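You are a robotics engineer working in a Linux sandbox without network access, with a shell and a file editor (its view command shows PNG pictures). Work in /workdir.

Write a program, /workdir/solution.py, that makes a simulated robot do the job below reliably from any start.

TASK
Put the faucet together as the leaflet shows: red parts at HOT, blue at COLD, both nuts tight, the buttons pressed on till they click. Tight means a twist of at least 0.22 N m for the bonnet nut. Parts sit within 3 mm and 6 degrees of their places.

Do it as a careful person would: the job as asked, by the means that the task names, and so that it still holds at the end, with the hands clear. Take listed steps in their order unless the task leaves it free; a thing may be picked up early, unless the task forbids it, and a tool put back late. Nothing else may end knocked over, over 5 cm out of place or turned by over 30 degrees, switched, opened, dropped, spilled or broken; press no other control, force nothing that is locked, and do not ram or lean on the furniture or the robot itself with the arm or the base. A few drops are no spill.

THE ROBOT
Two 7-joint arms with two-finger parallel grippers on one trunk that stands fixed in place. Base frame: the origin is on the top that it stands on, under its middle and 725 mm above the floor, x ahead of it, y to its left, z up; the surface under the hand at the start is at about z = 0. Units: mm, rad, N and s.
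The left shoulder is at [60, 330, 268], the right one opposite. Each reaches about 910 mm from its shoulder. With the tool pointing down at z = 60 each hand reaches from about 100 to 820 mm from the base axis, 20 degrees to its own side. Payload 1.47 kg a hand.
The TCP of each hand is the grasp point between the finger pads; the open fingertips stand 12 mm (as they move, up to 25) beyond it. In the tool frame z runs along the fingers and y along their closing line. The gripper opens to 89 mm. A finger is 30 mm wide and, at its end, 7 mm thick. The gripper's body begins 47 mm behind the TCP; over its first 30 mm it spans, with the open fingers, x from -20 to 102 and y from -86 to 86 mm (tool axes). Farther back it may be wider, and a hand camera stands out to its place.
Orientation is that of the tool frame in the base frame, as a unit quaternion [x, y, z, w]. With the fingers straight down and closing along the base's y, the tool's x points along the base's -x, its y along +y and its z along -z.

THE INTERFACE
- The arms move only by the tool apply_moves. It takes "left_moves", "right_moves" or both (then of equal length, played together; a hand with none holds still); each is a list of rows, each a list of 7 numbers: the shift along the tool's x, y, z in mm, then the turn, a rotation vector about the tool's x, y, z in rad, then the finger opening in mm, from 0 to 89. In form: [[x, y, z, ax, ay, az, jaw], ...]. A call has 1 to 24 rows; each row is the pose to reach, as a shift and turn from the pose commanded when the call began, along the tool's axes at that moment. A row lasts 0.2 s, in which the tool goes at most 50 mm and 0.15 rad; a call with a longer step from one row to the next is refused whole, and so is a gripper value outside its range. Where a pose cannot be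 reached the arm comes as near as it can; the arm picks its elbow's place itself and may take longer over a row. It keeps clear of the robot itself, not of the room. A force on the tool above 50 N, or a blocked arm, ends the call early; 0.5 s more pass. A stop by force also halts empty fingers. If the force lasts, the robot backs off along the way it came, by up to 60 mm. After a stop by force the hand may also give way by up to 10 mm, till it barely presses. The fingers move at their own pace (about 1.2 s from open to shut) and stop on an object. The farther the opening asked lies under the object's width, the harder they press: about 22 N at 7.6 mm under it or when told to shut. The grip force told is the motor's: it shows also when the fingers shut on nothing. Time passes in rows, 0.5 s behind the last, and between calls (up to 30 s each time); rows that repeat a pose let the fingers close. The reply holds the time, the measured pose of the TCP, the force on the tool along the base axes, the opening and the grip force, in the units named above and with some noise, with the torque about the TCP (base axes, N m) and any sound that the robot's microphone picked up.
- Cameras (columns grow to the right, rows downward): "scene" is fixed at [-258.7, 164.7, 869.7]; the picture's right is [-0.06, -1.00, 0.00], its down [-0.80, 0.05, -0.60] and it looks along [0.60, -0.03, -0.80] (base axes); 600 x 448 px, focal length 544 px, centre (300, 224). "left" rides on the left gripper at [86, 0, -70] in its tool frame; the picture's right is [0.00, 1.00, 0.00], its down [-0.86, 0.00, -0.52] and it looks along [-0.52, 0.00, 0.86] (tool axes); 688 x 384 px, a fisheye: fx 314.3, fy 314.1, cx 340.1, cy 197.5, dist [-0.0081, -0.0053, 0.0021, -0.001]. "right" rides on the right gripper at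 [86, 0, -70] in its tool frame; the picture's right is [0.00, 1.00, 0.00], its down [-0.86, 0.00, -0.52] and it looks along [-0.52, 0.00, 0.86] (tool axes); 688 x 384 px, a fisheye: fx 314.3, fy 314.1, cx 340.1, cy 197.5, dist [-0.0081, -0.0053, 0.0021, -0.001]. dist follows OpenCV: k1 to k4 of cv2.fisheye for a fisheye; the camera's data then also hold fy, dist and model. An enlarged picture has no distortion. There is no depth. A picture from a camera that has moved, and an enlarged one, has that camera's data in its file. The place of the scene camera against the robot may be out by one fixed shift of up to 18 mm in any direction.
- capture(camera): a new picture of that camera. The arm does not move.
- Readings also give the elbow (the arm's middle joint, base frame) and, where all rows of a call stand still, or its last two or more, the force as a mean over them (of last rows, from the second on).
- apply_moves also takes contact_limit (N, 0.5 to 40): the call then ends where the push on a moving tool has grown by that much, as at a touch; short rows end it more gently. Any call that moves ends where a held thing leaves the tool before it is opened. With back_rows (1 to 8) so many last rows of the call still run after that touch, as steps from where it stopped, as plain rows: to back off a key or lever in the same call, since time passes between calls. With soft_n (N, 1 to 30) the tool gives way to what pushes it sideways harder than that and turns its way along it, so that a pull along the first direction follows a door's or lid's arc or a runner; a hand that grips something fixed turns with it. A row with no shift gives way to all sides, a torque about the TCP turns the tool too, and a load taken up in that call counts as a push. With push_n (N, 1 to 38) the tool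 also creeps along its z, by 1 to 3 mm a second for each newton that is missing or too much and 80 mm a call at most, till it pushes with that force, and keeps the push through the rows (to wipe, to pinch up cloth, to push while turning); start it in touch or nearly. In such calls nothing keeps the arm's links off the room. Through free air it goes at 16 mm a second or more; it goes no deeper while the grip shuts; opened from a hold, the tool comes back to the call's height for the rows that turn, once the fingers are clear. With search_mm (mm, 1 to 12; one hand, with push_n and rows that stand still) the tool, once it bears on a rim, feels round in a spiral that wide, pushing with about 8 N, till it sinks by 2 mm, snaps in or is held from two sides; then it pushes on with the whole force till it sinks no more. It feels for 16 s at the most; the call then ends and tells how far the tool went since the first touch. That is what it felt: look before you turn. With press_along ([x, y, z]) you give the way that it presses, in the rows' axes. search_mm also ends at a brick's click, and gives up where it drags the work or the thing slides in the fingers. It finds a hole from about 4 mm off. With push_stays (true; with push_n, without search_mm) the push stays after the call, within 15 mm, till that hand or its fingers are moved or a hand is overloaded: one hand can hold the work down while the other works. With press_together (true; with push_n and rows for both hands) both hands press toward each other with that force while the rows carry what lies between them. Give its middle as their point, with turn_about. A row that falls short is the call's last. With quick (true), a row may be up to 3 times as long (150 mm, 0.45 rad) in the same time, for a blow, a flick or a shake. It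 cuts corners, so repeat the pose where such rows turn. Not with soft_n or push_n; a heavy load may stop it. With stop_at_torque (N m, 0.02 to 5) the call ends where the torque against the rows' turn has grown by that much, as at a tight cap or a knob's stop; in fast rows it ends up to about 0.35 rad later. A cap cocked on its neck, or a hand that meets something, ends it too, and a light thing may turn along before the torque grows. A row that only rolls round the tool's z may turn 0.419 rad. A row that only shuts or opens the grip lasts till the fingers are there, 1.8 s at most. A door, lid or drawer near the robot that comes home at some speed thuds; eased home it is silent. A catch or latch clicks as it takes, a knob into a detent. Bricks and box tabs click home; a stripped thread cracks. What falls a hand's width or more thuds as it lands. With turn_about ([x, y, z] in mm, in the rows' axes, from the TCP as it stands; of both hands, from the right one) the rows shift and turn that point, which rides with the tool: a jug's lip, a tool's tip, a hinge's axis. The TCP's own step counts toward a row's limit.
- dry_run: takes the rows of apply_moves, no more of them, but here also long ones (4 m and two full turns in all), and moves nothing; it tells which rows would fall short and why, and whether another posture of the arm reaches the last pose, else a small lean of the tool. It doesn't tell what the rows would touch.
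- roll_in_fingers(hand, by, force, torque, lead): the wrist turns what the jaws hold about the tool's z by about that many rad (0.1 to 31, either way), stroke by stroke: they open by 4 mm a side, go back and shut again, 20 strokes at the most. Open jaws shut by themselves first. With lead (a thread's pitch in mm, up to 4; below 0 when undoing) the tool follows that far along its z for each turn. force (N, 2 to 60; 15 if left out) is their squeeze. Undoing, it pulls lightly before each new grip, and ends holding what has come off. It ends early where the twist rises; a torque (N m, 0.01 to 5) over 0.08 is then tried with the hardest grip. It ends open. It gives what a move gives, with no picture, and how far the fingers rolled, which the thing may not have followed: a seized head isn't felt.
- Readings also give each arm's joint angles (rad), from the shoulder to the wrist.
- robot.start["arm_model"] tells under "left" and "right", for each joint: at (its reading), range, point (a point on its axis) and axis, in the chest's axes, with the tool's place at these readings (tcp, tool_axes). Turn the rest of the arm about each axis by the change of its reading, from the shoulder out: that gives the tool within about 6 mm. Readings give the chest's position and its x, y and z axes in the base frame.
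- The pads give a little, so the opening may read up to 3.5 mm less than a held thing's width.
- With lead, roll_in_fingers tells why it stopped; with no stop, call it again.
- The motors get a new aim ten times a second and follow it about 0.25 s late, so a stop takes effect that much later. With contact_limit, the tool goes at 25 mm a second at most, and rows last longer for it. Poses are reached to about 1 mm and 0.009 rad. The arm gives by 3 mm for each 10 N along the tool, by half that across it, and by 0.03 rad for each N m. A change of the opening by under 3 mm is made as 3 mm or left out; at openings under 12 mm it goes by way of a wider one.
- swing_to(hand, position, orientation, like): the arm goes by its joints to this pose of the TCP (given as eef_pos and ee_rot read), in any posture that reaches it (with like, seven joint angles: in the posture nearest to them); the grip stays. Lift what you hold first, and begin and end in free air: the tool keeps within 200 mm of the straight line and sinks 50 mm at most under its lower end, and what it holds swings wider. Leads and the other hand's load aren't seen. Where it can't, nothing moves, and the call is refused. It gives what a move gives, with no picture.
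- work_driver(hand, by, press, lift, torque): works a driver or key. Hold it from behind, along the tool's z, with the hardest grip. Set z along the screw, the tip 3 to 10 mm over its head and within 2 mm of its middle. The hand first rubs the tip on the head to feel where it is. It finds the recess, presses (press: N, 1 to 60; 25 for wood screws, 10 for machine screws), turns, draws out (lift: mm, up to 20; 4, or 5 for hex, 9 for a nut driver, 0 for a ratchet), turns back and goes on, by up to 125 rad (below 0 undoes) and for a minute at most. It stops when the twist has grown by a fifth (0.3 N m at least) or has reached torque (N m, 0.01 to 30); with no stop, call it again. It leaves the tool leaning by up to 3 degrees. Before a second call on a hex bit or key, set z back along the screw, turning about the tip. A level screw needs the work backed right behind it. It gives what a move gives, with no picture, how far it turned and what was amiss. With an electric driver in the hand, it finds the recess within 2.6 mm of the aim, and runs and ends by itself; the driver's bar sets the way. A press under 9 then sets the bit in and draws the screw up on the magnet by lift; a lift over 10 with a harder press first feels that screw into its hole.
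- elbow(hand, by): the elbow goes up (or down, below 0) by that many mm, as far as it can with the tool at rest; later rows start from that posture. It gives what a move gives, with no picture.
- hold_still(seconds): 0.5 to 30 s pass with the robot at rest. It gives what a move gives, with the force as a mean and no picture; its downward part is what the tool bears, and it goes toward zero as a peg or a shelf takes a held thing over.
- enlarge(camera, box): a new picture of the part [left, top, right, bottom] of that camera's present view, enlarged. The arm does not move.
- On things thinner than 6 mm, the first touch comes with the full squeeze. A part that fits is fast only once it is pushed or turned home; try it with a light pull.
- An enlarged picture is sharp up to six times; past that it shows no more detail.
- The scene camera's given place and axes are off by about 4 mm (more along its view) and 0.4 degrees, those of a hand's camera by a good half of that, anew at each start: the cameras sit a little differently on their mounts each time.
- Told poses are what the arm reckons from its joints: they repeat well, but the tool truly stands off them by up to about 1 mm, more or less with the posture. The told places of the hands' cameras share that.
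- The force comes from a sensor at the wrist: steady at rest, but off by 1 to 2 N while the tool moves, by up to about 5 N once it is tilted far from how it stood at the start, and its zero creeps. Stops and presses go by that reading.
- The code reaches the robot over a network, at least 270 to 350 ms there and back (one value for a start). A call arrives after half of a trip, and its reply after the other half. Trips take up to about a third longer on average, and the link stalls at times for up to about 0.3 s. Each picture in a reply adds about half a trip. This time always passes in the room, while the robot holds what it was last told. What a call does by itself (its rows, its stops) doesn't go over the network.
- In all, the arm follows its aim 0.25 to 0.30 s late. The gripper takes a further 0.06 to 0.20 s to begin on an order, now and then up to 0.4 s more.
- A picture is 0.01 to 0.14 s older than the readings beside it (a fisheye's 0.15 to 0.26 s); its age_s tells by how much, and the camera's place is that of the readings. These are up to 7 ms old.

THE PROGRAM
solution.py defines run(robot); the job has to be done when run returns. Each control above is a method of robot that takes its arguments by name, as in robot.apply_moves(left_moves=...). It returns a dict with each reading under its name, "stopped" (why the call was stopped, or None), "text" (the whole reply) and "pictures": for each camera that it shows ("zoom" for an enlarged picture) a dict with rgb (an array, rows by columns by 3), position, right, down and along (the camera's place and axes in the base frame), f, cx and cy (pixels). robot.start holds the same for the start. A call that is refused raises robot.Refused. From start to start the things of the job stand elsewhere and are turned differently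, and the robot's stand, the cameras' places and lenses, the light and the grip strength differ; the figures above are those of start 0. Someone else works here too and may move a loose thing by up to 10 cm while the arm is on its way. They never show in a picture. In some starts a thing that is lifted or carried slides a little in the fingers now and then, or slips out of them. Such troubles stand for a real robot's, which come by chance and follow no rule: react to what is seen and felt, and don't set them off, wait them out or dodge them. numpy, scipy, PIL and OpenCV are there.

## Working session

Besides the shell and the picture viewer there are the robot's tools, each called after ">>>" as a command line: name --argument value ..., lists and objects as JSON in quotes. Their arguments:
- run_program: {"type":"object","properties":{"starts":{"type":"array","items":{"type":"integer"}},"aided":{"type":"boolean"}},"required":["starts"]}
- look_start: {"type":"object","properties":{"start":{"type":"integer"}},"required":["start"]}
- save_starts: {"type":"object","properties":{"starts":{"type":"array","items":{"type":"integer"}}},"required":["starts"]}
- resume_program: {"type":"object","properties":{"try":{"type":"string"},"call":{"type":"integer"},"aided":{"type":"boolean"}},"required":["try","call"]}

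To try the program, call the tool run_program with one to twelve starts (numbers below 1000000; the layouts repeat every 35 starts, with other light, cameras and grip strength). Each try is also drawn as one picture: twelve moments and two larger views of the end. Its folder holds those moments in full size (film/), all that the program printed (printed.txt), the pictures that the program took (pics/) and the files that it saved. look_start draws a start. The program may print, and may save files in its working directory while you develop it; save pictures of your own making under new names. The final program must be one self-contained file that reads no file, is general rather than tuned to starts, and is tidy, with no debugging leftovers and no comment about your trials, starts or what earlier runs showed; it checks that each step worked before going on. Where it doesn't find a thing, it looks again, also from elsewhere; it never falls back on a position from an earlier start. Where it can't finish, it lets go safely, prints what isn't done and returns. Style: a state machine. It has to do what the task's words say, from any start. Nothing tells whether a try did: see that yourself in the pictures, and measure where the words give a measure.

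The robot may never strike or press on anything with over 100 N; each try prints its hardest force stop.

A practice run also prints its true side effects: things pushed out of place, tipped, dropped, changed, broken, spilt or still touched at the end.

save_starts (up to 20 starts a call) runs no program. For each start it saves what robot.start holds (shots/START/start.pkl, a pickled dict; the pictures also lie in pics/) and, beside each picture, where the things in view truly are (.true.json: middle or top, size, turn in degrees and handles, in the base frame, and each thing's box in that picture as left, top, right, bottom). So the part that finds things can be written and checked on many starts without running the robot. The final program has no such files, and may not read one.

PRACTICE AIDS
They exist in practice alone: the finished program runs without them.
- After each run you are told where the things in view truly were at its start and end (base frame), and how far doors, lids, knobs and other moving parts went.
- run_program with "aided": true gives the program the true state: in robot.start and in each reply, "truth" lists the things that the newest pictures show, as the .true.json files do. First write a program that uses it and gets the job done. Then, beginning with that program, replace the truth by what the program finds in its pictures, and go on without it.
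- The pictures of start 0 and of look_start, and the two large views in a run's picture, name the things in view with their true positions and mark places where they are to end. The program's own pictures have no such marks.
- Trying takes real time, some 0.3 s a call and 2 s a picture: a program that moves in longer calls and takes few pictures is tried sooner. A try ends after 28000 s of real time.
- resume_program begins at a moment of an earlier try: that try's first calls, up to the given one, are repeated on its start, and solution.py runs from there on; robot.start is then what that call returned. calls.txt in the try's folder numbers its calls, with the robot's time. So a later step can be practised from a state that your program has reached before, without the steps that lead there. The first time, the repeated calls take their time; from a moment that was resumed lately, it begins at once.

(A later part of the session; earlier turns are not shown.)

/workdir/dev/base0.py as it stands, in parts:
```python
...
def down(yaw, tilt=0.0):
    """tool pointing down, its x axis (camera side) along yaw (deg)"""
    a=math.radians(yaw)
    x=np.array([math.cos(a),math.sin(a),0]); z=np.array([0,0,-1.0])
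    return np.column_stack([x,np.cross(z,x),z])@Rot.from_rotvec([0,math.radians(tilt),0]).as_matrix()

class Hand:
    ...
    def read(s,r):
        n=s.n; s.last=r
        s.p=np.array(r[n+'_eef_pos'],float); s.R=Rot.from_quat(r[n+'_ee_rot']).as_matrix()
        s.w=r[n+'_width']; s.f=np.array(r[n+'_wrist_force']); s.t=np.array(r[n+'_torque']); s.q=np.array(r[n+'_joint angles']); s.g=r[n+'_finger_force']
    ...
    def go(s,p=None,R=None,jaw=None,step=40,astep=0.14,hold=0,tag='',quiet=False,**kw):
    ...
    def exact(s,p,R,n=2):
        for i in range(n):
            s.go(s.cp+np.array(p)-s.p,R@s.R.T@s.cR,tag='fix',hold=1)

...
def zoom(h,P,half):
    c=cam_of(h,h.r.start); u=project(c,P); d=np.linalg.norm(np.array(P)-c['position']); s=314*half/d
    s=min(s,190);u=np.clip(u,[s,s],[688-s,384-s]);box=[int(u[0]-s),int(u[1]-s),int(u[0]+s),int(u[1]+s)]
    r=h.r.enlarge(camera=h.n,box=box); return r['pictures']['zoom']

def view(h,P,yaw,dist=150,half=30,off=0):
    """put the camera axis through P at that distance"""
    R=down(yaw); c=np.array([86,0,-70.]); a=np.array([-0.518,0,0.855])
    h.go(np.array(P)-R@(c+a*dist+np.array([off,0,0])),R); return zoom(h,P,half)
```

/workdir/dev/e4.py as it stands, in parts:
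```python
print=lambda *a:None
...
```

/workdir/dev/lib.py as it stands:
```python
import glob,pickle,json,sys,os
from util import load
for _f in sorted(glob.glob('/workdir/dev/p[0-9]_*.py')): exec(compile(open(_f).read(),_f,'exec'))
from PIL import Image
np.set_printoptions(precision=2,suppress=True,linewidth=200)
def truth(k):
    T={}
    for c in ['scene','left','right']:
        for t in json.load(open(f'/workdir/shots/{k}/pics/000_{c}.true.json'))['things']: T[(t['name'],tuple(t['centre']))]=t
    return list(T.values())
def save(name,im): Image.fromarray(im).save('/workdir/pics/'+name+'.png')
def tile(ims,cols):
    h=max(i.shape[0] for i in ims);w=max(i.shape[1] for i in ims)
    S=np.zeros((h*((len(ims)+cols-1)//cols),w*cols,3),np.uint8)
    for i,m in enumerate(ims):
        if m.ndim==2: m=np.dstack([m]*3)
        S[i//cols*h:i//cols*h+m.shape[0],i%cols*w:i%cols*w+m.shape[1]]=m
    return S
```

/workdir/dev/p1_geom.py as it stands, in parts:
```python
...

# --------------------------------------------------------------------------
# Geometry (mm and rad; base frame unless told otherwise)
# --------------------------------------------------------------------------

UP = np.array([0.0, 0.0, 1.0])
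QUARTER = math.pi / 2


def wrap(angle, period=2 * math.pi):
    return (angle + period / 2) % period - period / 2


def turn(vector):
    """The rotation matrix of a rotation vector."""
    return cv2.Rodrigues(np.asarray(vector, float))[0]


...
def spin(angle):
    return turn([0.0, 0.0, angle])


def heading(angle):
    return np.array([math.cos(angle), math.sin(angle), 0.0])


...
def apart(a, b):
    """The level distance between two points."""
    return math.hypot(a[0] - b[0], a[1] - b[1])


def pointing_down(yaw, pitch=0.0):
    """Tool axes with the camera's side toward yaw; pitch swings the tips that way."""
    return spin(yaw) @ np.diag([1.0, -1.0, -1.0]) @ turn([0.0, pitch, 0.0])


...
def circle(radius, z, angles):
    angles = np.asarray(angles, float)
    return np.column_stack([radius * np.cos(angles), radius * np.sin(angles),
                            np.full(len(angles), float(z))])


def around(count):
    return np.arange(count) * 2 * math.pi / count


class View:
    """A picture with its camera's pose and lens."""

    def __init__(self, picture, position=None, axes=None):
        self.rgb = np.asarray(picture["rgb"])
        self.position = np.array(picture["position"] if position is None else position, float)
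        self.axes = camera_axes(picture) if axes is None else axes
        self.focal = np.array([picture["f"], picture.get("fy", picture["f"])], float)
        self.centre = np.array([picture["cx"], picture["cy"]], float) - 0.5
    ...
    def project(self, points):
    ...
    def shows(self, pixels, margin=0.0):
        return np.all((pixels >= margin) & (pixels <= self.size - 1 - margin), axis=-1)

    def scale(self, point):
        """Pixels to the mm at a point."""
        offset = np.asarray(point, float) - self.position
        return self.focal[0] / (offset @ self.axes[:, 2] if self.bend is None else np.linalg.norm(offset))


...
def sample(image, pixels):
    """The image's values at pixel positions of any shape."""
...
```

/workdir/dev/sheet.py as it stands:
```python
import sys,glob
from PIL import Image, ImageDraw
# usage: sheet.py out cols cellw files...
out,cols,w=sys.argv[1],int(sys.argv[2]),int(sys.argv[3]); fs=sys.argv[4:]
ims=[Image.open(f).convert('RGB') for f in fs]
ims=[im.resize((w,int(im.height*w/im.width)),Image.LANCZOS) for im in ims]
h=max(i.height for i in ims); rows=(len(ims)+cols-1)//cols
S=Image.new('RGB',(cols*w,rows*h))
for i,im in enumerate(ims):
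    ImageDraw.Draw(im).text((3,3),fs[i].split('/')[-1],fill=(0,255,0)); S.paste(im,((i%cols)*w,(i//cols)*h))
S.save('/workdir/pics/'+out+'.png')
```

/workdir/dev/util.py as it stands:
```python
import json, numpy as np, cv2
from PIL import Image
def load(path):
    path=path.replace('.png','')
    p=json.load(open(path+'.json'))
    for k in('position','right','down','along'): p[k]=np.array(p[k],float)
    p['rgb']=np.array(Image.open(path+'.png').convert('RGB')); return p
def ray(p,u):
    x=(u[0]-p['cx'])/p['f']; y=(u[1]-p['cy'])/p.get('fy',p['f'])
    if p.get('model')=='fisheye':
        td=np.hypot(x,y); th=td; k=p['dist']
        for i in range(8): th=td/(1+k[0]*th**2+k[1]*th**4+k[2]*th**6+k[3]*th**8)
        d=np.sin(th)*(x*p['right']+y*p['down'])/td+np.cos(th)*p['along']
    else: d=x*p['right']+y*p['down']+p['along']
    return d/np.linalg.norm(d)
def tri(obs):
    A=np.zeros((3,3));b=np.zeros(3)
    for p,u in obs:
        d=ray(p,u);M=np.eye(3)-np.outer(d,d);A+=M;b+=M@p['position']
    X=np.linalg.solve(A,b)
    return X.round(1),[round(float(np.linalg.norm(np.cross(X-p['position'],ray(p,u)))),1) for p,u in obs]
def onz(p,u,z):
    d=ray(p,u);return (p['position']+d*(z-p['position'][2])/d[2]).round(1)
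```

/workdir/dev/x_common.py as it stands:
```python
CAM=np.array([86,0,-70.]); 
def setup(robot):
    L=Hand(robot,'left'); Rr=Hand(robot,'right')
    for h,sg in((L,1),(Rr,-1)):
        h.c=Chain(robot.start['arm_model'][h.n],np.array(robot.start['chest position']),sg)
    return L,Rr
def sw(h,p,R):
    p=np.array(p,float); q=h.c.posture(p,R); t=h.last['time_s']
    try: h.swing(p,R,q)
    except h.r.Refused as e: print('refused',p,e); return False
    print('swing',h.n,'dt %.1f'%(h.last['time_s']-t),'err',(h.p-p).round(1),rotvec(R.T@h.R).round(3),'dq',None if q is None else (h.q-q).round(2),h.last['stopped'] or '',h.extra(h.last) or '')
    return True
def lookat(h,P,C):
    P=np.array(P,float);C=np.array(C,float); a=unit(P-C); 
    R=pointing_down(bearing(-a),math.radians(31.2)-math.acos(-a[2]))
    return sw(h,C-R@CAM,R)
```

View /workdir/pics/a.png

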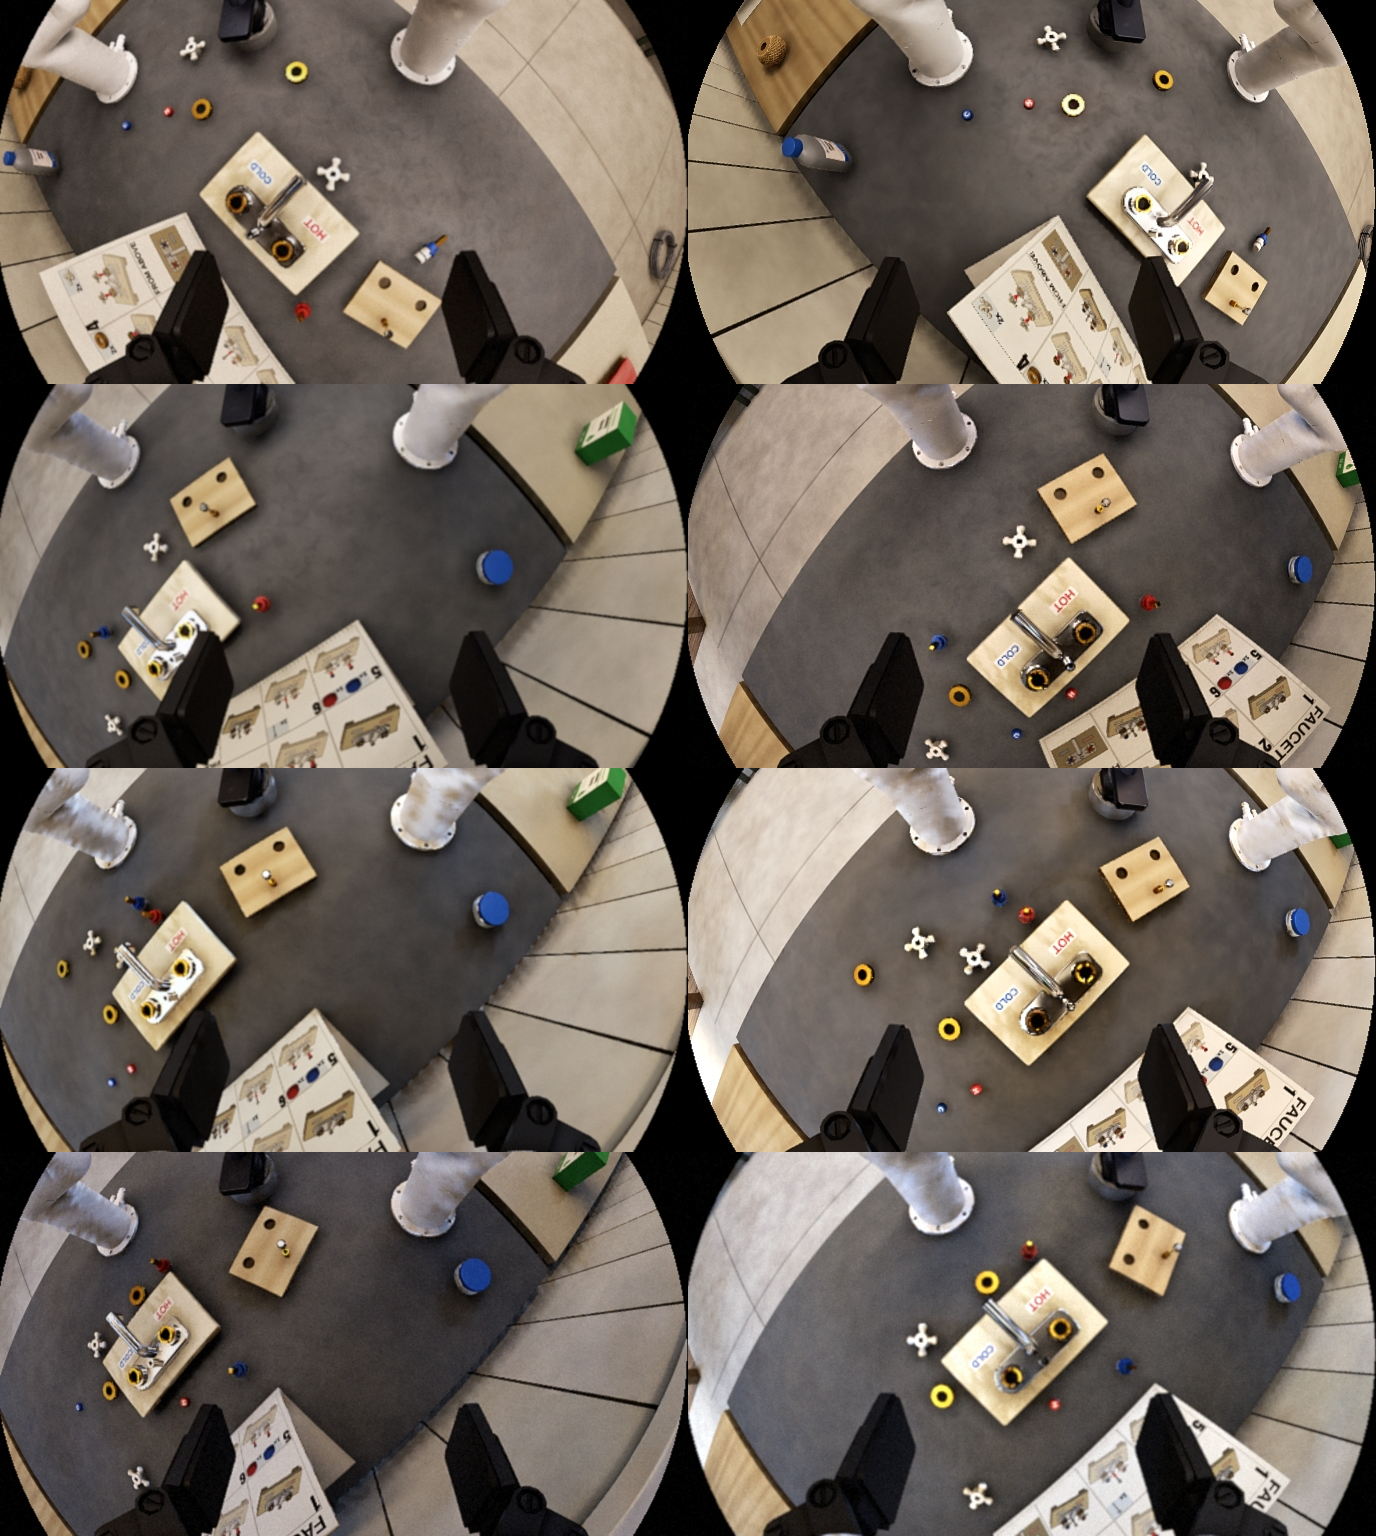

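```bash
cd /workdir/dev; cat > p3_survey.py <<'E'
# --------------------------------------------------------------------------
# Finding things in wide pictures
# --------------------------------------------------------------------------

CELL = 4.0
GRID_X, GRID_Y = np.arange(-160.0, 1000.0, CELL), np.arange(-760.0, 760.0, CELL)


class Colours:
    """Masks of the job's colours in a view, judged against the grey of the table top."""

    def __init__(self, view, grey=None):
        self.view = view
        rgb = cv2.GaussianBlur(view.rgb.astype(np.float32), (0, 0), 0.6)
        self.grey = table_grey(rgb) if grey is None else grey
        self.level = rgb / self.grey
        self.hue, self.chroma, self.value = cv2.split(cv2.cvtColor(self.level, cv2.COLOR_RGB2HSV))
        hue, chroma, value = self.hue, self.chroma, self.value
        self.red = ((hue < 14) | (hue > 335)) & (chroma > 0.42) & (value > 0.4)
        self.blue = (hue > 200) & (hue < 250) & (chroma > 0.42) & (value > 0.4)
        self.brass = (hue > 20) & (hue < 70) & (value > 0.45) & (
            (chroma > 0.55) | ((chroma > 0.25) & (hue > 45) & (value > 2)))
        self.white = (chroma < 0.25) & (value > 1.55)
        self.wood = (hue > 20) & (hue < 55) & (chroma > 0.26) & (value > 1.3)
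        self.light = value > 1.55
        self.table = (chroma < 0.3) & (value < 1.55)
        self.seen = cv2.erode(cv2.dilate((value > 0.42).astype(np.uint8), np.ones((9, 9))), np.ones((17, 17))) > 0


def table_grey(rgb):
    pixels = rgb[::4, ::4].reshape(-1, 3)
    top, low = pixels.max(1), pixels.min(1)
    plain = pixels[(low > 35) & (top < 150) & (top - low < 0.3 * top)]
    return np.median(plain, 0).astype(np.float32) if len(plain) > 50 else np.full(3, 85, np.float32)


def plan_view(looks, mask, z, blend=np.nanmean):
    """A map of the level z: in how many of the views a mask holds there; nan where none sees."""
    points = np.dstack([*np.meshgrid(GRID_X, GRID_Y, indexing="ij"), np.full((len(GRID_X), len(GRID_Y)), z)])
    layers = []
    for look in looks:
        pixels = look.view.project(points)
        layer = sample(mask(look).astype(np.float32), pixels)
        layer[~(look.view.shows(pixels) & (sample(look.seen.astype(np.uint8), pixels) > 0))] = np.nan
        layers.append(layer)
    layers = np.array(layers)
    unseen = np.isnan(layers).all(0)
    layers[:, unseen] = 0
    return np.where(unseen, np.nan, blend(layers, axis=0))


def best_placing(terms, yaws, extent, allowed=None):
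    """The score, place and yaw at which a pattern suits the maps best.

    Each term is (map, zone, weight); zone(x, y) tells which points of the thing's
    own frame belong to it."""
    steps = np.arange(-int(extent / CELL), int(extent / CELL) + 1) * CELL
    dx, dy = np.meshgrid(steps, steps, indexing="ij")
    maps = [np.nan_to_num(chart, nan=0.4).astype(np.float32) for chart, _, _ in terms]
    best = (-np.inf, None, None)
    for yaw in yaws:
        x, y = dx * math.cos(yaw) + dy * math.sin(yaw), dy * math.cos(yaw) - dx * math.sin(yaw)
        score = 0.0
        for chart, (_, zone, weight) in zip(maps, terms):
            kernel = zone(x, y).astype(np.float32)
            score = score + weight * cv2.filter2D(chart, -1, kernel / kernel.sum(), borderType=cv2.BORDER_CONSTANT)
        if allowed is not None:
            score = np.where(allowed, score, -np.inf)
        i, j = np.unravel_index(np.argmax(score), score.shape)
        if score[i, j] > best[0]:
            best = (float(score[i, j]), np.array([GRID_X[i], GRID_Y[j], 0.0]), yaw)
    return best


def find_placing(terms, yaws, extent, allowed=None):
    step = yaws[1] - yaws[0]
    _, _, yaw = best_placing(terms, yaws, extent, allowed)
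    score, place, yaw = best_placing(terms, yaw + step * np.linspace(-0.75, 0.75, 7), extent, allowed)
    return score, Frame(place, yaw)


def within(x, y, half, middle=(0.0, 0.0), grow=0.0):
    return (np.abs(x - middle[0]) < half[0] + grow) & (np.abs(y - middle[1]) < half[1] + grow)


def near(point, radius):
    return np.hypot(GRID_X[:, None] - point[0], GRID_Y[None, :] - point[1]) < radius


def find_faucet(looks):
    """The faucet's frame and the side (1 or -1, along its y) that is labelled HOT."""
    light = plan_view(looks, lambda c: c.light, BOARD_TOP)
    labels = {colour: plan_view(looks, mask, BOARD_TOP) for colour, mask in (
        ("red", lambda c: c.light & (c.level[..., 0] > 1.2 * c.level[..., 1]) & ((c.hue < 20) | (c.hue > 320))),
        ("blue", lambda c: c.level[..., 2] > 1.08 * c.level[..., 0]))}
    seats = plan_view(looks, lambda c: c.brass, SEAT_TOP)

    def board(x, y, grow):
        return within(x, y, BOARD_HALF, BOARD_MIDDLE, grow)

    score, frame = find_placing([
        (light, lambda x, y: board(x, y, 0) & ~board(x, y, -16), 1.0),
        (light, lambda x, y: board(x, y, 16) & ~board(x, y, 0), -1.0),
        (light, lambda x, y: board(x, y, 0), 0.5),
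        (seats, lambda x, y: np.abs(np.hypot(x, np.abs(y) - SEAT_OFFSET) - 13) < 4, 0.5),
    ], around(45), 175)
    if score < 1.0:
        return None
    evidence = 0.0
    for side in (1, -1):
        x, y = frame.local_grid()
        zone = within(x, y, LABEL_HALF, (LABEL_AHEAD, side * SEAT_OFFSET))
        evidence += side * np.nansum((labels["red"] - labels["blue"])[zone])
    return frame, 1 if evidence > 0 else -1


def find_block(looks, allowed=None):
    wood = plan_view(looks, lambda c: c.wood, BLOCK_TOP)

    def block(x, y, grow):
        return within(x, y, BLOCK_HALF, grow=grow)

    score, frame = find_placing([
        (wood, lambda x, y: block(x, y, 0), 0.5),
        (wood, lambda x, y: block(x, y, 0) & ~block(x, y, -12), 0.5),
        (wood, lambda x, y: block(x, y, 14) & ~block(x, y, 0), -1.0),
        (wood, lambda x, y: np.hypot(np.abs(x) - BLOCK_HOLE[0], y - BLOCK_HOLE[1]) < 9, -0.2),
    ], around(45), 110, allowed)
    return frame if score > 0.45 else None


def find_leaflet(looks, faucet):
    """The frame of the leaflet's stand; its x points the way that the page faces."""
    light = plan_view(looks, lambda c: ~c.table, 0.0, np.nanmin)
    depth, half = LEAFLET_HALF

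    def front(x, y, grow):
        return within(x, y, (depth / 2, half), (depth / 2, 0), grow)

    x, y = faucet.local_grid()
    score, frame = find_placing([
        (light, lambda x, y: front(x, y, 0) & (x > depth - 20), 1.0),
        (light, lambda x, y: front(x, y, 16) & (x > depth) & (np.abs(y) < half), -1.0),
        (light, lambda x, y: front(x, y, 0) & (np.abs(y) > half - 24), 0.5),
        (light, lambda x, y: front(x, y, 24) & (np.abs(y) > half), -0.5),
    ], faucet.yaw + np.radians(np.arange(-48, 49, 6)), 270, (x < -100) & (np.hypot(x, y) < 520))
    return frame if score > 0.6 else None


def find_wall(table, leaflet):
    """The frame of the table's back edge; its x points into the room."""
    known = ~np.isnan(table) & near(leaflet.origin, 800)
    best = (-np.inf, None)
    for yaw in leaflet.yaw + np.radians(np.arange(-30, 31, 1.5)):
        x, y = Frame(leaflet.origin, yaw).local_grid()
        usable = known & (np.abs(y) > LEAFLET_HALF[1] + 40) & (x > -300) & (x < 0)
        bins = ((x[usable] + 300) // 10).astype(int)
        weight = np.bincount(bins, table[usable] - 0.5, 30)
        ahead = np.cumsum(weight[::-1])[::-1]
        gain = 2 * ahead - ahead[0]
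        first = 6 + int(np.argmax(gain[6:22]))
        if gain[first] > best[0]:
            best = (gain[first], Frame(leaflet.origin + heading(yaw) * (10 * first - 300), yaw))
    return best[1]


E
cat > p0_const.py <<'E'
E
python3 - <<'E'
s=open('/workdir/dev/p1_geom.py').read()
s=s.replace('''class View:''','''class Frame:
    """The place and yaw of a thing that stands on the table."""

    def __init__(self, origin, yaw):
        self.origin, self.yaw, self.axes = np.array(origin, float), float(yaw), spin(yaw)

    def world(self, points):
        return self.origin + np.asarray(points, float) @ self.axes.T

    def local(self, points):
        return (np.asarray(points, float) - self.origin) @ self.axes

    def local_grid(self):
        x, y = np.meshgrid(GRID_X - self.origin[0], GRID_Y - self.origin[1], indexing="ij")
        return x * self.axes[0, 0] + y * self.axes[1, 0], x * self.axes[0, 1] + y * self.axes[1, 1]


class View:''')
s=s.replace('''# --------------------------------------------------------------------------
# Geometry''','''# --------------------------------------------------------------------------
# Sizes of the things (mm). The faucet's frame lies between its seats, x along the spout.
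# --------------------------------------------------------------------------

BOARD_TOP, BOARD_HALF, BOARD_MIDDLE = 42.0, (75.0, 115.0), (25.0, 0.0)
LABEL_AHEAD, LABEL_HALF = 52.0, (12.0, 26.0)
SEAT_OFFSET, SEAT_TOP, SEAT_BORE = 50.8, 81.0, 10.8
BLOCK_TOP, BLOCK_HALF, BLOCK_HOLE, BLOCK_ROD = 40.0, (70.0, 55.0), (38.0, -25.0), (0.0, 30.0)
LEAFLET_HALF, LEAFLET_TOP = (96.5, 210.0), 265.0

# --------------------------------------------------------------------------
# Geometry''')
open('/workdir/dev/p1_geom.py','w').write(s)
E
rm p0_const.py
cat >> lib.py <<'E'
def survey_views(k):
    d=(glob.glob(f'/workdir/runs/006_start{k}')+glob.glob(f'/workdir/runs/007_start{k}'))[0]
    s=pickle.load(open(f'/workdir/shots/{k}/start.pkl','rb'))
    return [View(s['pictures'][c]) for c in('left','right')]+[View(load(sorted(glob.glob(d+f'/pics/*_{c}.png'))[-1])) for c in('left','right')]
E
cat > t_survey.py <<'E'
from lib import *
import time
for k in range(20):
    t=time.time(); L=[Colours(v) for v in survey_views(k)]; T={x['name']:x for x in truth(k)}
    F,hot=find_faucet(L); B=find_block(L); Lf=find_leaflet(L,F); W=find_wall(plan_view(L,lambda c:c.table,0.,np.nanmax),Lf)
    tl=T['leaflet']; tr=T['pop-up rod']
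    print(k,'F',F.origin[:2],round(math.degrees(wrap(F.yaw))),hot,'| rod err',B.world([*BLOCK_ROD,0])[:2]-tr['centre'][:2],round(math.degrees(wrap(B.yaw-math.radians(tr['yaw'])))),'| leaf err',Lf.origin[:2]-tl['centre'][:2],round(math.degrees(wrap(Lf.yaw+QUARTER-math.radians(tl['yaw'])))),'inF',F.local(Lf.origin)[:2].round(),'| wall',round(math.degrees(wrap(W.yaw))),W.local(Lf.origin)[0].round(),W.local([0,0,0])[0].round(),'%.1fs'%(time.time()-t),L[2].grey)
E
python3 t_survey.py
```

```text
Traceback (most recent call last):
  File "/workdir/dev/t_survey.py", line 7, in <module>
    print(k,'F',F.origin[:2],round(math.degrees(wrap(F.yaw))),hot,'| rod err',B.world([*BLOCK_ROD,0])[:2]-tr['centre'][:2],round(math.degrees(wrap(B.yaw-math.radians(tr['yaw'])))),'| leaf err',Lf.origin[:2]-tl['centre'][:2],round(math.degrees(wrap(Lf.yaw+QUARTER-math.radians(tl['yaw'])))),'inF',F.local(Lf.origin)[:2].round(),'| wall',round(math.degrees(wrap(W.yaw))),W.local(Lf.origin)[0].round(),W.local([0,0,0])[0].round(),'%.1fs'%(time.time()-t),L[2].grey)
                                                                              ^^^^^^^
AttributeError: 'NoneType' object has no attribute 'world'
```

```bash
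cd /workdir/dev; python3 - <<'E'
from lib import *
ims=[]
for k in (0,5,6,13,17):
    L=[Colours(v) for v in survey_views(k)]
    for c in L[2:]:
        v=c.view; T={x['name']:x for x in truth(k)}
        out=[]
        F,_=find_faucet(L)
        B=Frame([*T['pop-up rod']['centre'][:2],0],math.radians(T['pop-up rod']['yaw']))
        for P in (B.world([0,-50,40]),B.world([45,-10,40]),F.world([80,80,42]),F.world([-35,-95,42])):
            u=v.project(P); out.append([float(round(sample(m,u[None])[0],2)) for m in(c.hue,c.chroma,c.value)])
        print(k,c.grey,out)
E
```

```text
0 [102.72  91.85  85.42] [[50.34000015258789, 0.23000000417232513, 2.0799999237060547], [50.38999938964844, 0.25, 2.049999952316284], [84.83000183105469, 0.07999999821186066, 2.299999952316284], [93.1500015258789, 0.07000000029802322, 2.3499999046325684]]
0 [101.75  92.04  84.64] [[51.06999969482422, 0.1899999976158142, 2.2899999618530273], [50.70000076293945, 0.20999999344348907, 2.2300000190734863], [97.18000030517578, 0.05000000074505806, 2.450000047683716], [151.25, 0.05000000074505806, 2.5899999141693115]]
5 [79.53 72.86 69.87] [[45.099998474121094, 0.3700000047683716, 2.569999933242798], [47.7400016784668, 0.3499999940395355, 2.6600000858306885], [69.55999755859375, 0.12999999523162842, 2.8399999141693115], [68.69000244140625, 0.14000000059604645, 2.880000114440918]]
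5 [101.07  91.73  84.95] [[46.220001220703125, 0.30000001192092896, 2.2100000381469727], [47.16999816894531, 0.28999999165534973, 2.25], [71.94000244140625, 0.09000000357627869, 2.5299999713897705], [63.61000061035156, 0.11999999731779099, 2.490000009536743]]
6 [75.25 69.7  70.62] [[42.0, 0.3799999952316284, 2.3499999046325684], [41.77000045776367, 0.3700000047683716, 2.359999895095825], [51.13999938964844, 0.18000000715255737, 2.6500000953674316], [54.7599983215332, 0.14000000059604645, 2.7799999713897705]]
6 [87.01 83.92 84.88] [[38.86000061035156, 0.3799999952316284, 2.4700000286102295], [38.029998779296875, 0.4099999964237213, 2.440000057220459], [61.209999084472656, 0.12999999523162842, 2.930000066757202], [57.970001220703125, 0.14000000059604645, 2.9000000953674316]]
13 [84.73 80.31 74.29] [[42.029998779296875, 0.3499999940395355, 2.4700000286102295], [38.68000030517578, 0.4099999964237213, 2.2799999713897705], [51.29999923706055, 0.1599999964237213, 2.609999895095825], [56.72999954223633, 0.14000000059604645, 2.700000047683716]]
13 [101.25  93.43  83.83] [[47.900001525878906, 0.1899999976158142, 2.190000057220459], [41.2599983215332, 0.3499999940395355, 0.949999988079071], [82.18000030517578, 0.05000000074505806, 2.359999895095825], [34.31999969482422, 0.4000000059604645, 0.2199999988079071]]
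17 [103.49  91.43  81.91] [[45.06999969482422, 0.36000001430511475, 2.1500000953674316], [42.93000030517578, 0.3799999952316284, 2.059999942779541], [71.62999725341797, 0.07999999821186066, 2.4200000762939453], [82.86000061035156, 0.07999999821186066, 2.5199999809265137]]
17 [100.31  90.64  83.35] [[29.049999237060547, 0.15000000596046448, 0.33000001311302185], [43.119998931884766, 0.5299999713897705, 0.029999999329447746], [98.58999633789062, 0.05000000074505806, 2.4600000381469727], [30.8799991607666, 0.1899999976158142, 0.3799999952316284]]
```

```bash
cd /workdir/dev; python3 - <<'E'
s=open('p3_survey.py').read()
s=s.replace("""        self.level = rgb / self.grey
""","""        tone = self.grey.mean()
        cast = (self.grey - tone) * np.minimum(1, rgb.mean(-1, keepdims=True) / tone)
        self.level = np.maximum(rgb - cast, 0) / tone
""").replace("(hue < 55) & (chroma > 0.26)","(hue < 60) & (chroma > 0.2)")
open('p3_survey.py','w').write(s)
E
python3 t_survey.py
```

```text
0 F [376.  44.] 134 -1 | rod err [-5.56 -9.9 ] 2 | leaf err [ 8. -5.] 0 inF [-254.  -61.] | wall 145 240.0 781.0 3.0s [102.72  91.85  85.42]
1 F [372.  52.] 134 -1 | rod err [-7.76 -7.82] -1 | leaf err [6. 1.] 0 inF [-272. -121.] | wall 145 200.0 762.0 3.0s [88.44 83.13 79.84]
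2 F [ 444. -116.] -134 -1 | rod err [8.44 7.9 ] 1 | leaf err [5. 4.] 0 inF [-247.  -27.] | wall -147 210.0 756.0 2.9s [83.26 77.92 74.31]
3 F [ 444. -120.] -134 -1 | rod err [-0.92 -4.51] 0 | leaf err [3. 0.] 1 inF [-226.   15.] | wall -147 140.0 673.0 2.9s [81.61 70.85 64.42]Traceback (most recent call last):
  File "/workdir/dev/t_survey.py", line 7, in <module>
    print(k,'F',F.origin[:2],round(math.degrees(wrap(F.yaw))),hot,'| rod err',B.world([*BLOCK_ROD,0])[:2]-tr['centre'][:2],round(math.degrees(wrap(B.yaw-math.radians(tr['yaw'])))),'| leaf err',Lf.origin[:2]-tl['centre'][:2],round(math.degrees(wrap(Lf.yaw+QUARTER-math.radians(tl['yaw'])))),'inF',F.local(Lf.origin)[:2].round(),'| wall',round(math.degrees(wrap(W.yaw))),W.local(Lf.origin)[0].round(),W.local([0,0,0])[0].round(),'%.1fs'%(time.time()-t),L[2].grey)
                                                                              ^^^^^^^
AttributeError: 'NoneType' object has no attribute 'world'
```

```bash
cd /workdir/dev; python3 - <<'E'
from lib import *
ims=[]
for k in (0,2,4,12):
    L=[Colours(v) for v in survey_views(k)]
    for m in (plan_view(L,lambda c:c.wood,40.),plan_view(L,lambda c:c.table,0.,np.nanmax),plan_view(L,lambda c:c.light,42.)):
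        ims.append((np.nan_to_num(m,nan=.3)*255).astype(np.uint8)[::-1,::-1])
save('a',tile([ims[i*3+j] for j in range(3) for i in range(4)],4))
E
```

```text
(no output)
```

View /workdir/pics/a.png

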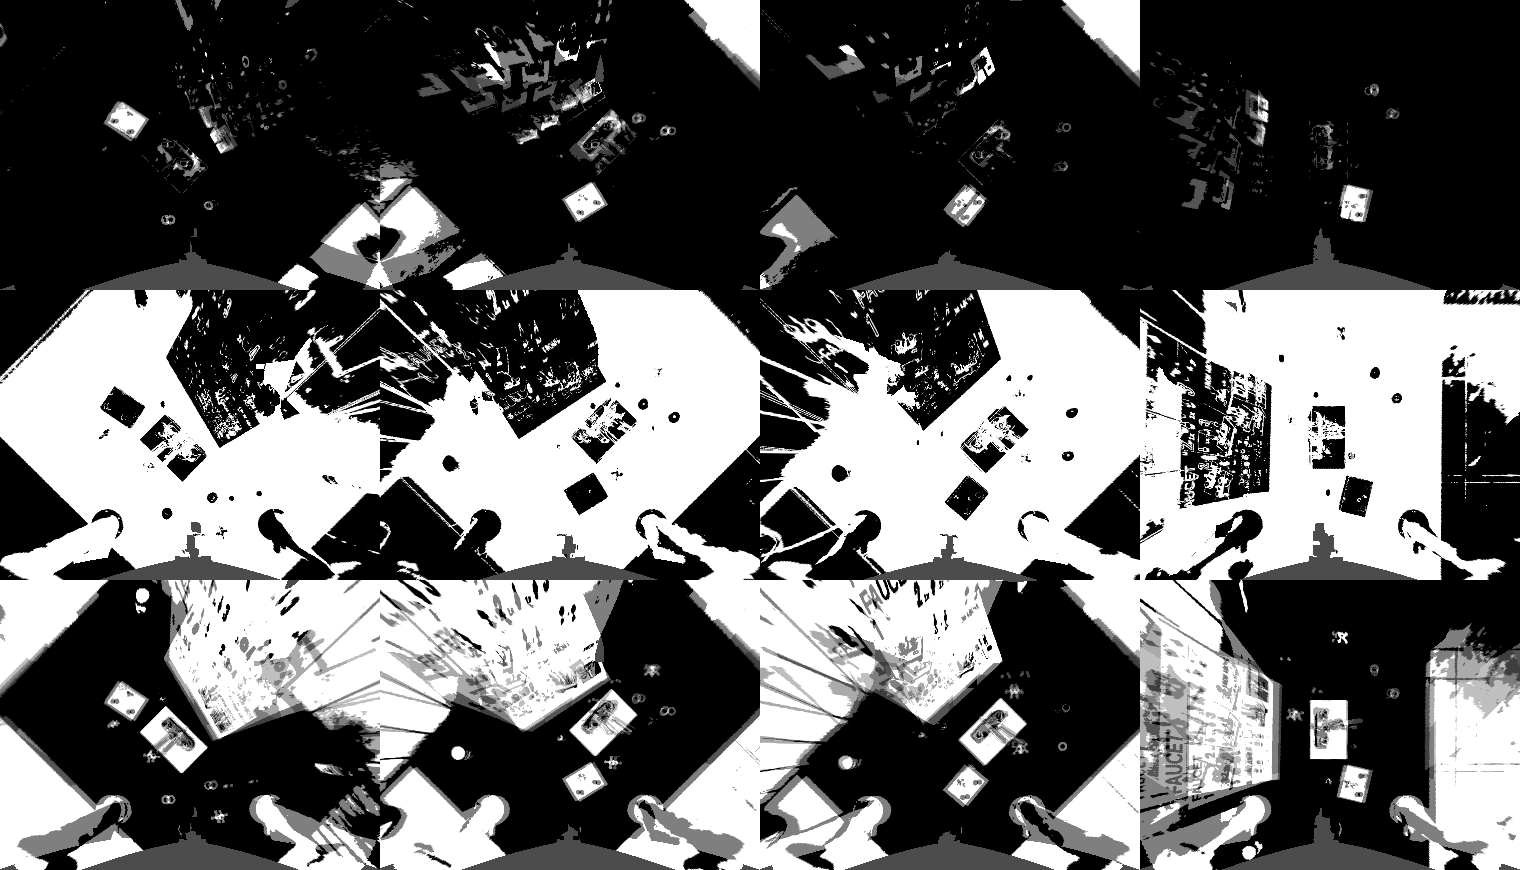

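```bash
cd /workdir/dev; python3 - <<'E'
s=open('p3_survey.py').read()
a=s.index("def find_block"); b=s.index("def find_leaflet")
s=s[:a]+'''def find_block(looks, allowed):
    light = plan_view(looks, lambda c: c.light, BLOCK_TOP)
    wood = plan_view(looks, lambda c: c.wood, BLOCK_TOP, np.nanmax)

    def block(x, y, grow):
        return within(x, y, BLOCK_HALF, grow=grow)

    score, frame = find_placing([
        (wood, lambda x, y: block(x, y, 0), 0.3),
        (light, lambda x, y: block(x, y, 0), 0.5),
        (light, lambda x, y: block(x, y, 0) & ~block(x, y, -12), 0.5),
        (light, lambda x, y: block(x, y, 14) & ~block(x, y, 0), -1.0),
        (light, lambda x, y: np.hypot(np.abs(x) - BLOCK_HOLE[0], y - BLOCK_HOLE[1]) < 9, -0.3),
    ], around(45), 110, allowed)
    return frame if score > 0.6 else None


'''+s[b:s.index("def find_wall")]
open('p3_survey.py','w').write(s)
s=open('t_survey.py').read()
s=s.replace("B=find_block(L)","B=find_block(L,near(F.origin,600)&~near(F.world([25,0,0]),120))").replace("; W=find_wall(plan_view(L,lambda c:c.table,0.,np.nanmax),Lf)","").replace("'| wall',round(math.degrees(wrap(W.yaw))),W.local(Lf.origin)[0].round(),W.local([0,0,0])[0].round(),'%.1fs'%(time.time()-t),L[2].grey","'back',F.local(Lf.world([[-96,-210,0],[-96,210,0]]))[:,0].min().round()")
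open('t_survey.py','w').write(s)
E
python3 t_survey.py
python3 - <<'E'
from lib import *
ims=[]
for k in (2,5,6,12):
    v=survey_views(k)[3]; T={x['name']:x for x in truth(k)}; r=T['pop-up rod']; B=Frame([*r['centre'][:2],0],math.radians(r['yaw']))
    g=np.arange(-100,100,.5); P=B.world(np.dstack([*np.meshgrid(g,-g-30),np.full((400,400),40.)])); m=sample(v.rgb,v.project(P)).copy(); m[::40,::4]=m[::4,::40]=(0,255,0); ims.append(m)
save('a',tile(ims,4))
E
```

```text
0 F [376.  44.] 134 -1 | rod err [ -5.56 -13.9 ] 2 | leaf err [ 8. -5.] 0 inF [-254.  -61.] back -396.0
1 F [372.  52.] 134 -1 | rod err [-7.76 -7.82] -1 | leaf err [6. 1.] 0 inF [-272. -121.] back -384.0
2 F [ 444. -116.] -134 -1 | rod err [4.44 7.9 ] 1 | leaf err [5. 4.] 0 inF [-247.  -27.] back -384.0
3 F [ 444. -120.] -134 -1 | rod err [-0.92 -4.51] 0 | leaf err [3. 0.] 1 inF [-226.   15.] back -359.0
4 F [ 408. -156.] -134 -1 | rod err [6.07 4.29] -2 | leaf err [4. 2.] 0 inF [-290.   53.] back -397.0
5 F [ 376. -124.] -136 -1 | rod err [ 2.98 -1.  ] 0 | leaf err [11.  1.] 0 inF [-301.   57.] back -402.0
6 F [ 336. -156.] -132 -1 | rod err [ 0.15 -9.04] 0 | leaf err [ 4. -2.] 0 inF [-288.  117.] back -395.0
7 F [376.  48.] 136 -1 | rod err [ -6.36 -13.47] -2 | leaf err [11.  6.] 0 inF [-285. -131.] back -403.0
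8 F [444. 120.] 136 -1 | rod err [-11.02  -4.28] 0 | leaf err [ 9. -7.] 1 inF [-259.  -78.] back -371.0
9 F [372.  48.] 136 -1 | rod err [ -7.71 -11.07] 1 | leaf err [ 2. -7.] 1 inF [-289.  -12.] back -390.0
10 F [ 408. -156.] -136 -1 | rod err [ 2.41 -1.8 ] 0 | leaf err [ 5. -1.] 1 inF [-294.    1.] back -396.0
11 F [376.  48.] 136 -1 | rod err [-7.74 -6.19] 0 | leaf err [ 7. -5.] 0 inF [-288. -117.] back -395.0
12 F [400.  28.] -92 -1 | rod err [7.26 5.11] 0 | leaf err [-6.  2.] 1 inF [-304.  -15.] back -405.0
13 F [372.  48.] 134 -1 | rod err [-13.47 -10.27] 0 | leaf err [ 4. -2.] 0 inF [-264.  -89.] back -377.0
14 F [ 444. -120.] -134 -1 | rod err [4.08 1.49] 1 | leaf err [2. 2.] 1 inF [-258.  -55.] back -401.0
15 F [444. 120.] 136 -1 | rod err [-13.93   5.71] 3 | leaf err [17.  5.] 1 inF [-287.  -66.] back -383.0
16 F [ 376. -188.] -134 -1 | rod err [7.07 7.29] 3 | leaf err [2. 3.] 1 inF [-257.    7.] back -353.0
17 F [444. 120.] 134 -1 | rod err [-18.92  -3.49] -1 | leaf err [ 8. -1.] 0 inF [-292.   54.] back -399.0
18 F [372. 116.] 134 -1 | rod err [-9.51 -6.08] 0 | leaf err [ 5. -5.] 0 inF [-239.  -69.] back -357.0
19 F [372.  52.] 136 -1 | rod err [-5.71 -8.07] 0 | leaf err [ 3. -3.] 0 inF [-270.  -60.] back -382.0
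```

View /workdir/pics/a.png

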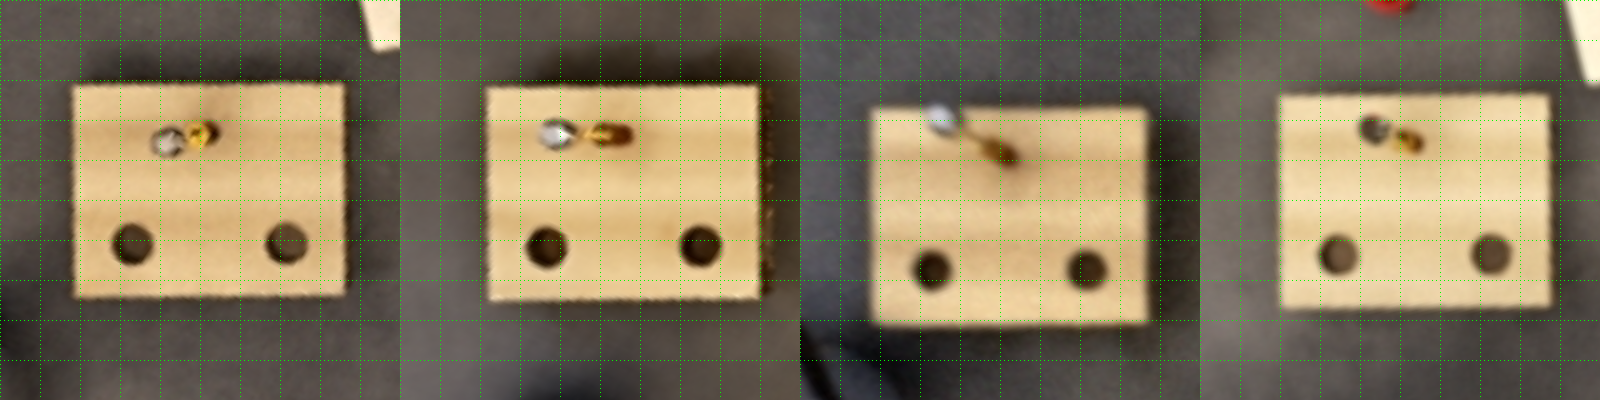

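```bash
cd /workdir/dev; sed -i 's/BLOCK_TOP, BLOCK_HALF, BLOCK_HOLE, BLOCK_ROD = 40.0, (70.0, 55.0), (38.0, -25.0)/BLOCK_TOP, BLOCK_HALF, BLOCK_HOLE, BLOCK_ROD = 24.0, (70.0, 55.0), (40.0, -27.0)/' p1_geom.py; python3 t_survey.py | cut -d'|' -f2 | tr -d '\n' | sed 's/ rod err//g'; echo
cat > p4_fine.py <<'E'
# --------------------------------------------------------------------------
# Measuring in enlarged pictures
# --------------------------------------------------------------------------

def find_bore(view, guess, radius, span):
    """The middle of the level, dark opening in a brass rim near the guess, or None."""
    rgb = cv2.GaussianBlur(view.rgb.astype(np.float32), (0, 0), 1.0)
    glow = np.sqrt(np.maximum(rgb[..., 0] - 0.5 * rgb[..., 2], 0) + 6)
    spokes = circle(1.0, 0.0, around(72))
    steps = np.arange(-span, span + 0.1, 0.5)
    middles = guess + np.dstack([*np.meshgrid(steps, steps), np.zeros((len(steps), len(steps)))]).reshape(-1, 3)
    inner, outer = (sample(glow, view.project(middles[:, None] + r * spokes)) for r in (radius - 1, radius + 1))
    middle = middles[np.argmax(np.minimum(outer - inner, 4).mean(1))]
    radii = radius + np.arange(-1.5, 1.51, 0.1)
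    for _ in range(2):
        slope = np.gradient(sample(glow, view.project(middle + spokes[:, None] * radii[:, None])), axis=1)
        peak = np.maximum(slope - 0.6 * slope.max(1, keepdims=True), 0) + 1e-9
        edge = peak @ radii / peak.sum(1)
        fit = least_squares(lambda p: spokes[:, :2] @ p[:2] + p[2] - edge, [0, 0, radius],
                            loss="cauchy", f_scale=0.1)
        middle = middle + [fit.x[0], fit.x[1], 0]
    find_bore.info = fit.x[2], np.mean(np.abs(fit.fun) < 0.3)
    return middle if np.mean(np.abs(fit.fun) < 0.3) > 0.55 and abs(fit.x[2] - radius) < 0.8 else None


E
cat > t_cal.py <<'E'
from lib import *
s=pickle.load(open('/workdir/shots/0/start.pkl','rb'))
pic=s['pictures']['left']; R0=Rotation.from_quat(s['left_ee_rot']).as_matrix(); v=View(pic)
print(R0.T@(v.position-s['left_eef_pos']),R0.T@v.axes)
def calib(V,F,free=True):
    obs=[]
    for v in V:
        for sg in(1,-1):
            m=find_bore(v,F.world([0,sg*50.8,81]),10.8,9); print(m,np.round(find_bore.info,2),end=';')
            if m is not None: obs.append((v,sg,v.project(m)))
        print()
    def res(p):
        G=Frame([p[6],p[7],0],p[8]); r=[]
        for v,sg,u in obs:
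            w=View.__new__(View); w.__dict__=dict(v.__dict__); w.position=v.position+v.axes@p[:3]; w.axes=v.axes@turn(p[3:6])
            P=G.world([0,sg*p[9],p[10]]); r+=list((w.project(P)-u)/w.scale(P)/0.15)
        return np.array(r+list(p[:3]/2)+list(p[3:6]/0.004)+[(p[9]-50.8)/.01,(p[10]-81)/(5 if free else .01)])
    f=least_squares(res,[0]*6+[*F.origin[:2],F.yaw,50.8,81],x_scale=[1]*3+[.005]*3+[1,1,.01,1,1]); print(f.x[:3],np.degrees(f.x[3:6]),f.x[6:8],np.degrees(f.x[8]),f.x[9:],'res',f.fun[:-8]*.15); return f.x
if __name__=='__main__':
  V=[View(load(f'/workdir/runs/005_start0/pics/{n}_zoom')) for n in('005','008','010','013')]
  calib(V,Frame([376,44,0],math.radians(134)))
  V+=[View(load(f'/workdir/runs/004_start0/pics/{n}_zoom')) for n in('013','021','029')]
  calib(V,Frame([376,44,0],math.radians(134)))
E
python3 t_cal.py
```

```text
 [-2.13 -6.78] 0  [0.24 4.18] -1  [0.44 3.9 ] 1  [-0.92 -0.51] 0  [1.28 0.98] 0  [-1.56 -0.1 ] 2  [ 1.08 -1.51] -2  [-1.73 -0.63] 0  [ 0.98 -0.28] 0  [ 0.29 -3.07] 1  [-1.59 -1.8 ] 0  [ 0.26 -2.19] 0  [3.26 1.11] 0  [-5.47 -2.27] 0  [1.   0.98] -1  [-2.72  1.02] 1  [3.84 2.58] 1  [-2.92  0.51] -1  [-5.51 -6.08] 0  [-1.71 -0.07] 0 
[ 85.    -0.53 -70.6 ] [[ 0.   -0.86 -0.52]
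 [ 1.    0.   -0.  ]
 [ 0.   -0.52  0.86]]
[342.53  11.7   81.  ] [10.61  0.71];[413.94  83.38  81.  ] [10.35  0.86];
[341.33  14.97  81.  ] [10.61  0.62];[412.88  86.69  81.  ] [10.6   0.61];
[337.96  13.4   81.  ] [10.36  0.82];[409.5   85.11  81.  ] [10.61  0.71];
[338.86  10.38  81.  ] [10.51  0.69];[410.58  82.12  81.  ] [10.53  0.71];
[ 1.74 -1.19 -0.77] [-0.06  0.14  0.05] [376.04  48.43] 135.0687322427202 [50.8  80.63] res [ 0.02  0.02 -0.11  0.07  0.09  0.01  0.05  0.06 -0.02 -0.08  0.03 -0.06  0.01  0.05 -0.06 -0.08]
[342.53  11.7   81.  ] [10.61  0.71];[413.94  83.38  81.  ] [10.35  0.86];
[341.33  14.97  81.  ] [10.61  0.62];[412.88  86.69  81.  ] [10.6   0.61];
[337.96  13.4   81.  ] [10.36  0.82];[409.5   85.11  81.  ] [10.61  0.71];
[338.86  10.38  81.  ] [10.51  0.69];[410.58  82.12  81.  ] [10.53  0.71];
None [9.7  0.47];[414.48  84.87  81.  ] [10.53  0.75];
[341.21  15.85  81.  ] [10.35  0.75];[412.37  87.43  81.  ] [10.55  0.72];
[337.96  13.58  81.  ] [10.13  0.86];[409.42  85.32  81.  ] [10.48  0.78];
[ 2.08 -1.26 -0.66] [-0.01  0.09  0.  ] [376.08  48.54] 135.1134630003255 [50.8  80.05] res [-0.1   0.19 -0.16  0.07 -0.16  0.11 -0.02  0.17 -0.17 -0.23 -0.18 -0.09  0.12  0.04 -0.12 -0.08 -0.03 -0.12  0.35  0.09  0.39 -0.01  0.03 -0.14  0.08  0.01]
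```

```bash
cd /workdir/dev
cat >> x_common.py <<'E'
def calibrate(h,F,yaws):
    obs=[]
    for yaw,z in yaws:
        sw(h,F.world([0,0,z]),pointing_down(F.yaw+math.radians(yaw))); v=View(zoom(h,F.world([0,0,81]),78))
        for sg in(1,-1):
            m=find_bore(v,F.world([0,sg*50.8,80.5]),10.5,9)
            if m is not None: obs.append((v,sg,v.project(m)))
    def res(p):
        G=Frame([p[6],p[7],0],p[8]); r=[]
        for v,sg,u in obs:
            w=View.__new__(View); w.__dict__=dict(v.__dict__); w.position=v.position+v.axes@p[:3]; w.axes=v.axes@turn(p[3:6])
            P=G.world([0,sg*50.8,80.5]); r+=list((w.project(P)-u)/w.scale(P)/0.15)
        return np.array(r+list(p[:3]/2)+list(p[3:6]/0.004))
    f=least_squares(res,[0]*6+[*F.origin[:2],F.yaw],x_scale=[1]*3+[.005]*3+[1,1,.01]); print('cal',f.x.round(4).tolist(),len(obs),np.abs(f.fun[:-6]*.15).max())
    return Frame([*f.x[6:8],0],f.x[8])
def tr(h,name,cam=None):
    r=h.r.capture(camera=cam or h.n)
    print('   truth',[(t['name'],t['centre'],t['yaw'],t['tilt']) for t in r['truth'] if name in t['name'] and apart(t['centre'],h.p)<70])
def pick(h,P,yaw,z,w,name):
    R=down(yaw); sw(h,[P[0],P[1],220],R); h.go([P[0],P[1],z+60],jaw=w,hold=2,quiet=True); h.go([P[0],P[1],z],contact_limit=6,step=5,tag='down')
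    h.go(jaw=0,tag='shut'); h.go([P[0],P[1],220],step=20,quiet=True); tr(h,name)
E
cat > e5.py <<'E'
def run(robot):
    L,Rr=setup(robot)
    sw(Rr,[300,-380,400],down(-150))
    F=Frame([372,52,0],math.radians(136))
    sw(L,F.world([0,0,330]),down(135+90))
    F=calibrate(L,F,[(90,180),(180,230),(270,180),(330,230)])
    fy=math.degrees(F.yaw)
    sw(L,F.world([0,-50.8,200]),down(fy+180)); L.go(jaw=8,hold=4,quiet=True)
    for name,P,z in(('seat',[0,-50.8,0],80),('board',[60,-95,0],42)):
        L.go(F.world(P)+[0,0,200],quiet=True);L.go(F.world(P)+[0,0,z+35],quiet=True); L.go(F.world(P)+[0,0,z+15],step=1,contact_limit=2,tag=name); L.go(F.world(P)+[0,0,200],quiet=True)
    pick(L,[575,194],-76+90,70,30,'red cart')
    S=F.world([0,-50.8,0]); R=down(fy+180)
    sw(L,S+[0,0,220],R); L.go(S+[0,0,160],quiet=True); L.exact(S+[0,0,160],R); zoom(L,S+[0,0,100],40); tr(L,'red cart')
    L.go(L.cp-[0,0,40],step=2,contact_limit=5,tag='insert'); tr(L,'red cart')
    L.go(push_n=12,hold=5,tag='push'); tr(L,'red cart')
    L.go(jaw=25,tag='open'); L.go(S+[0,0,220],quiet=True); tr(L,'red cart'); zoom(L,S+[0,0,100],40)
    pick(L,[239,180],45,26,55,'nut')
    sw(L,S+[0,0,220],R); L.go(S+[0,0,160],quiet=True); L.exact(S+[0,0,160],R); zoom(L,S+[0,0,120],40); tr(L,'nut')
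    L.go(L.cp-[0,0,70],step=3,contact_limit=4,tag='nut on'); tr(L,'nut'); zoom(L,S+[0,0,90],40)
E
cat p1_geom.py p2_kin.py p4_fine.py base0.py x_common.py e5.py > ../solution.py
```

```text
(no output)
```

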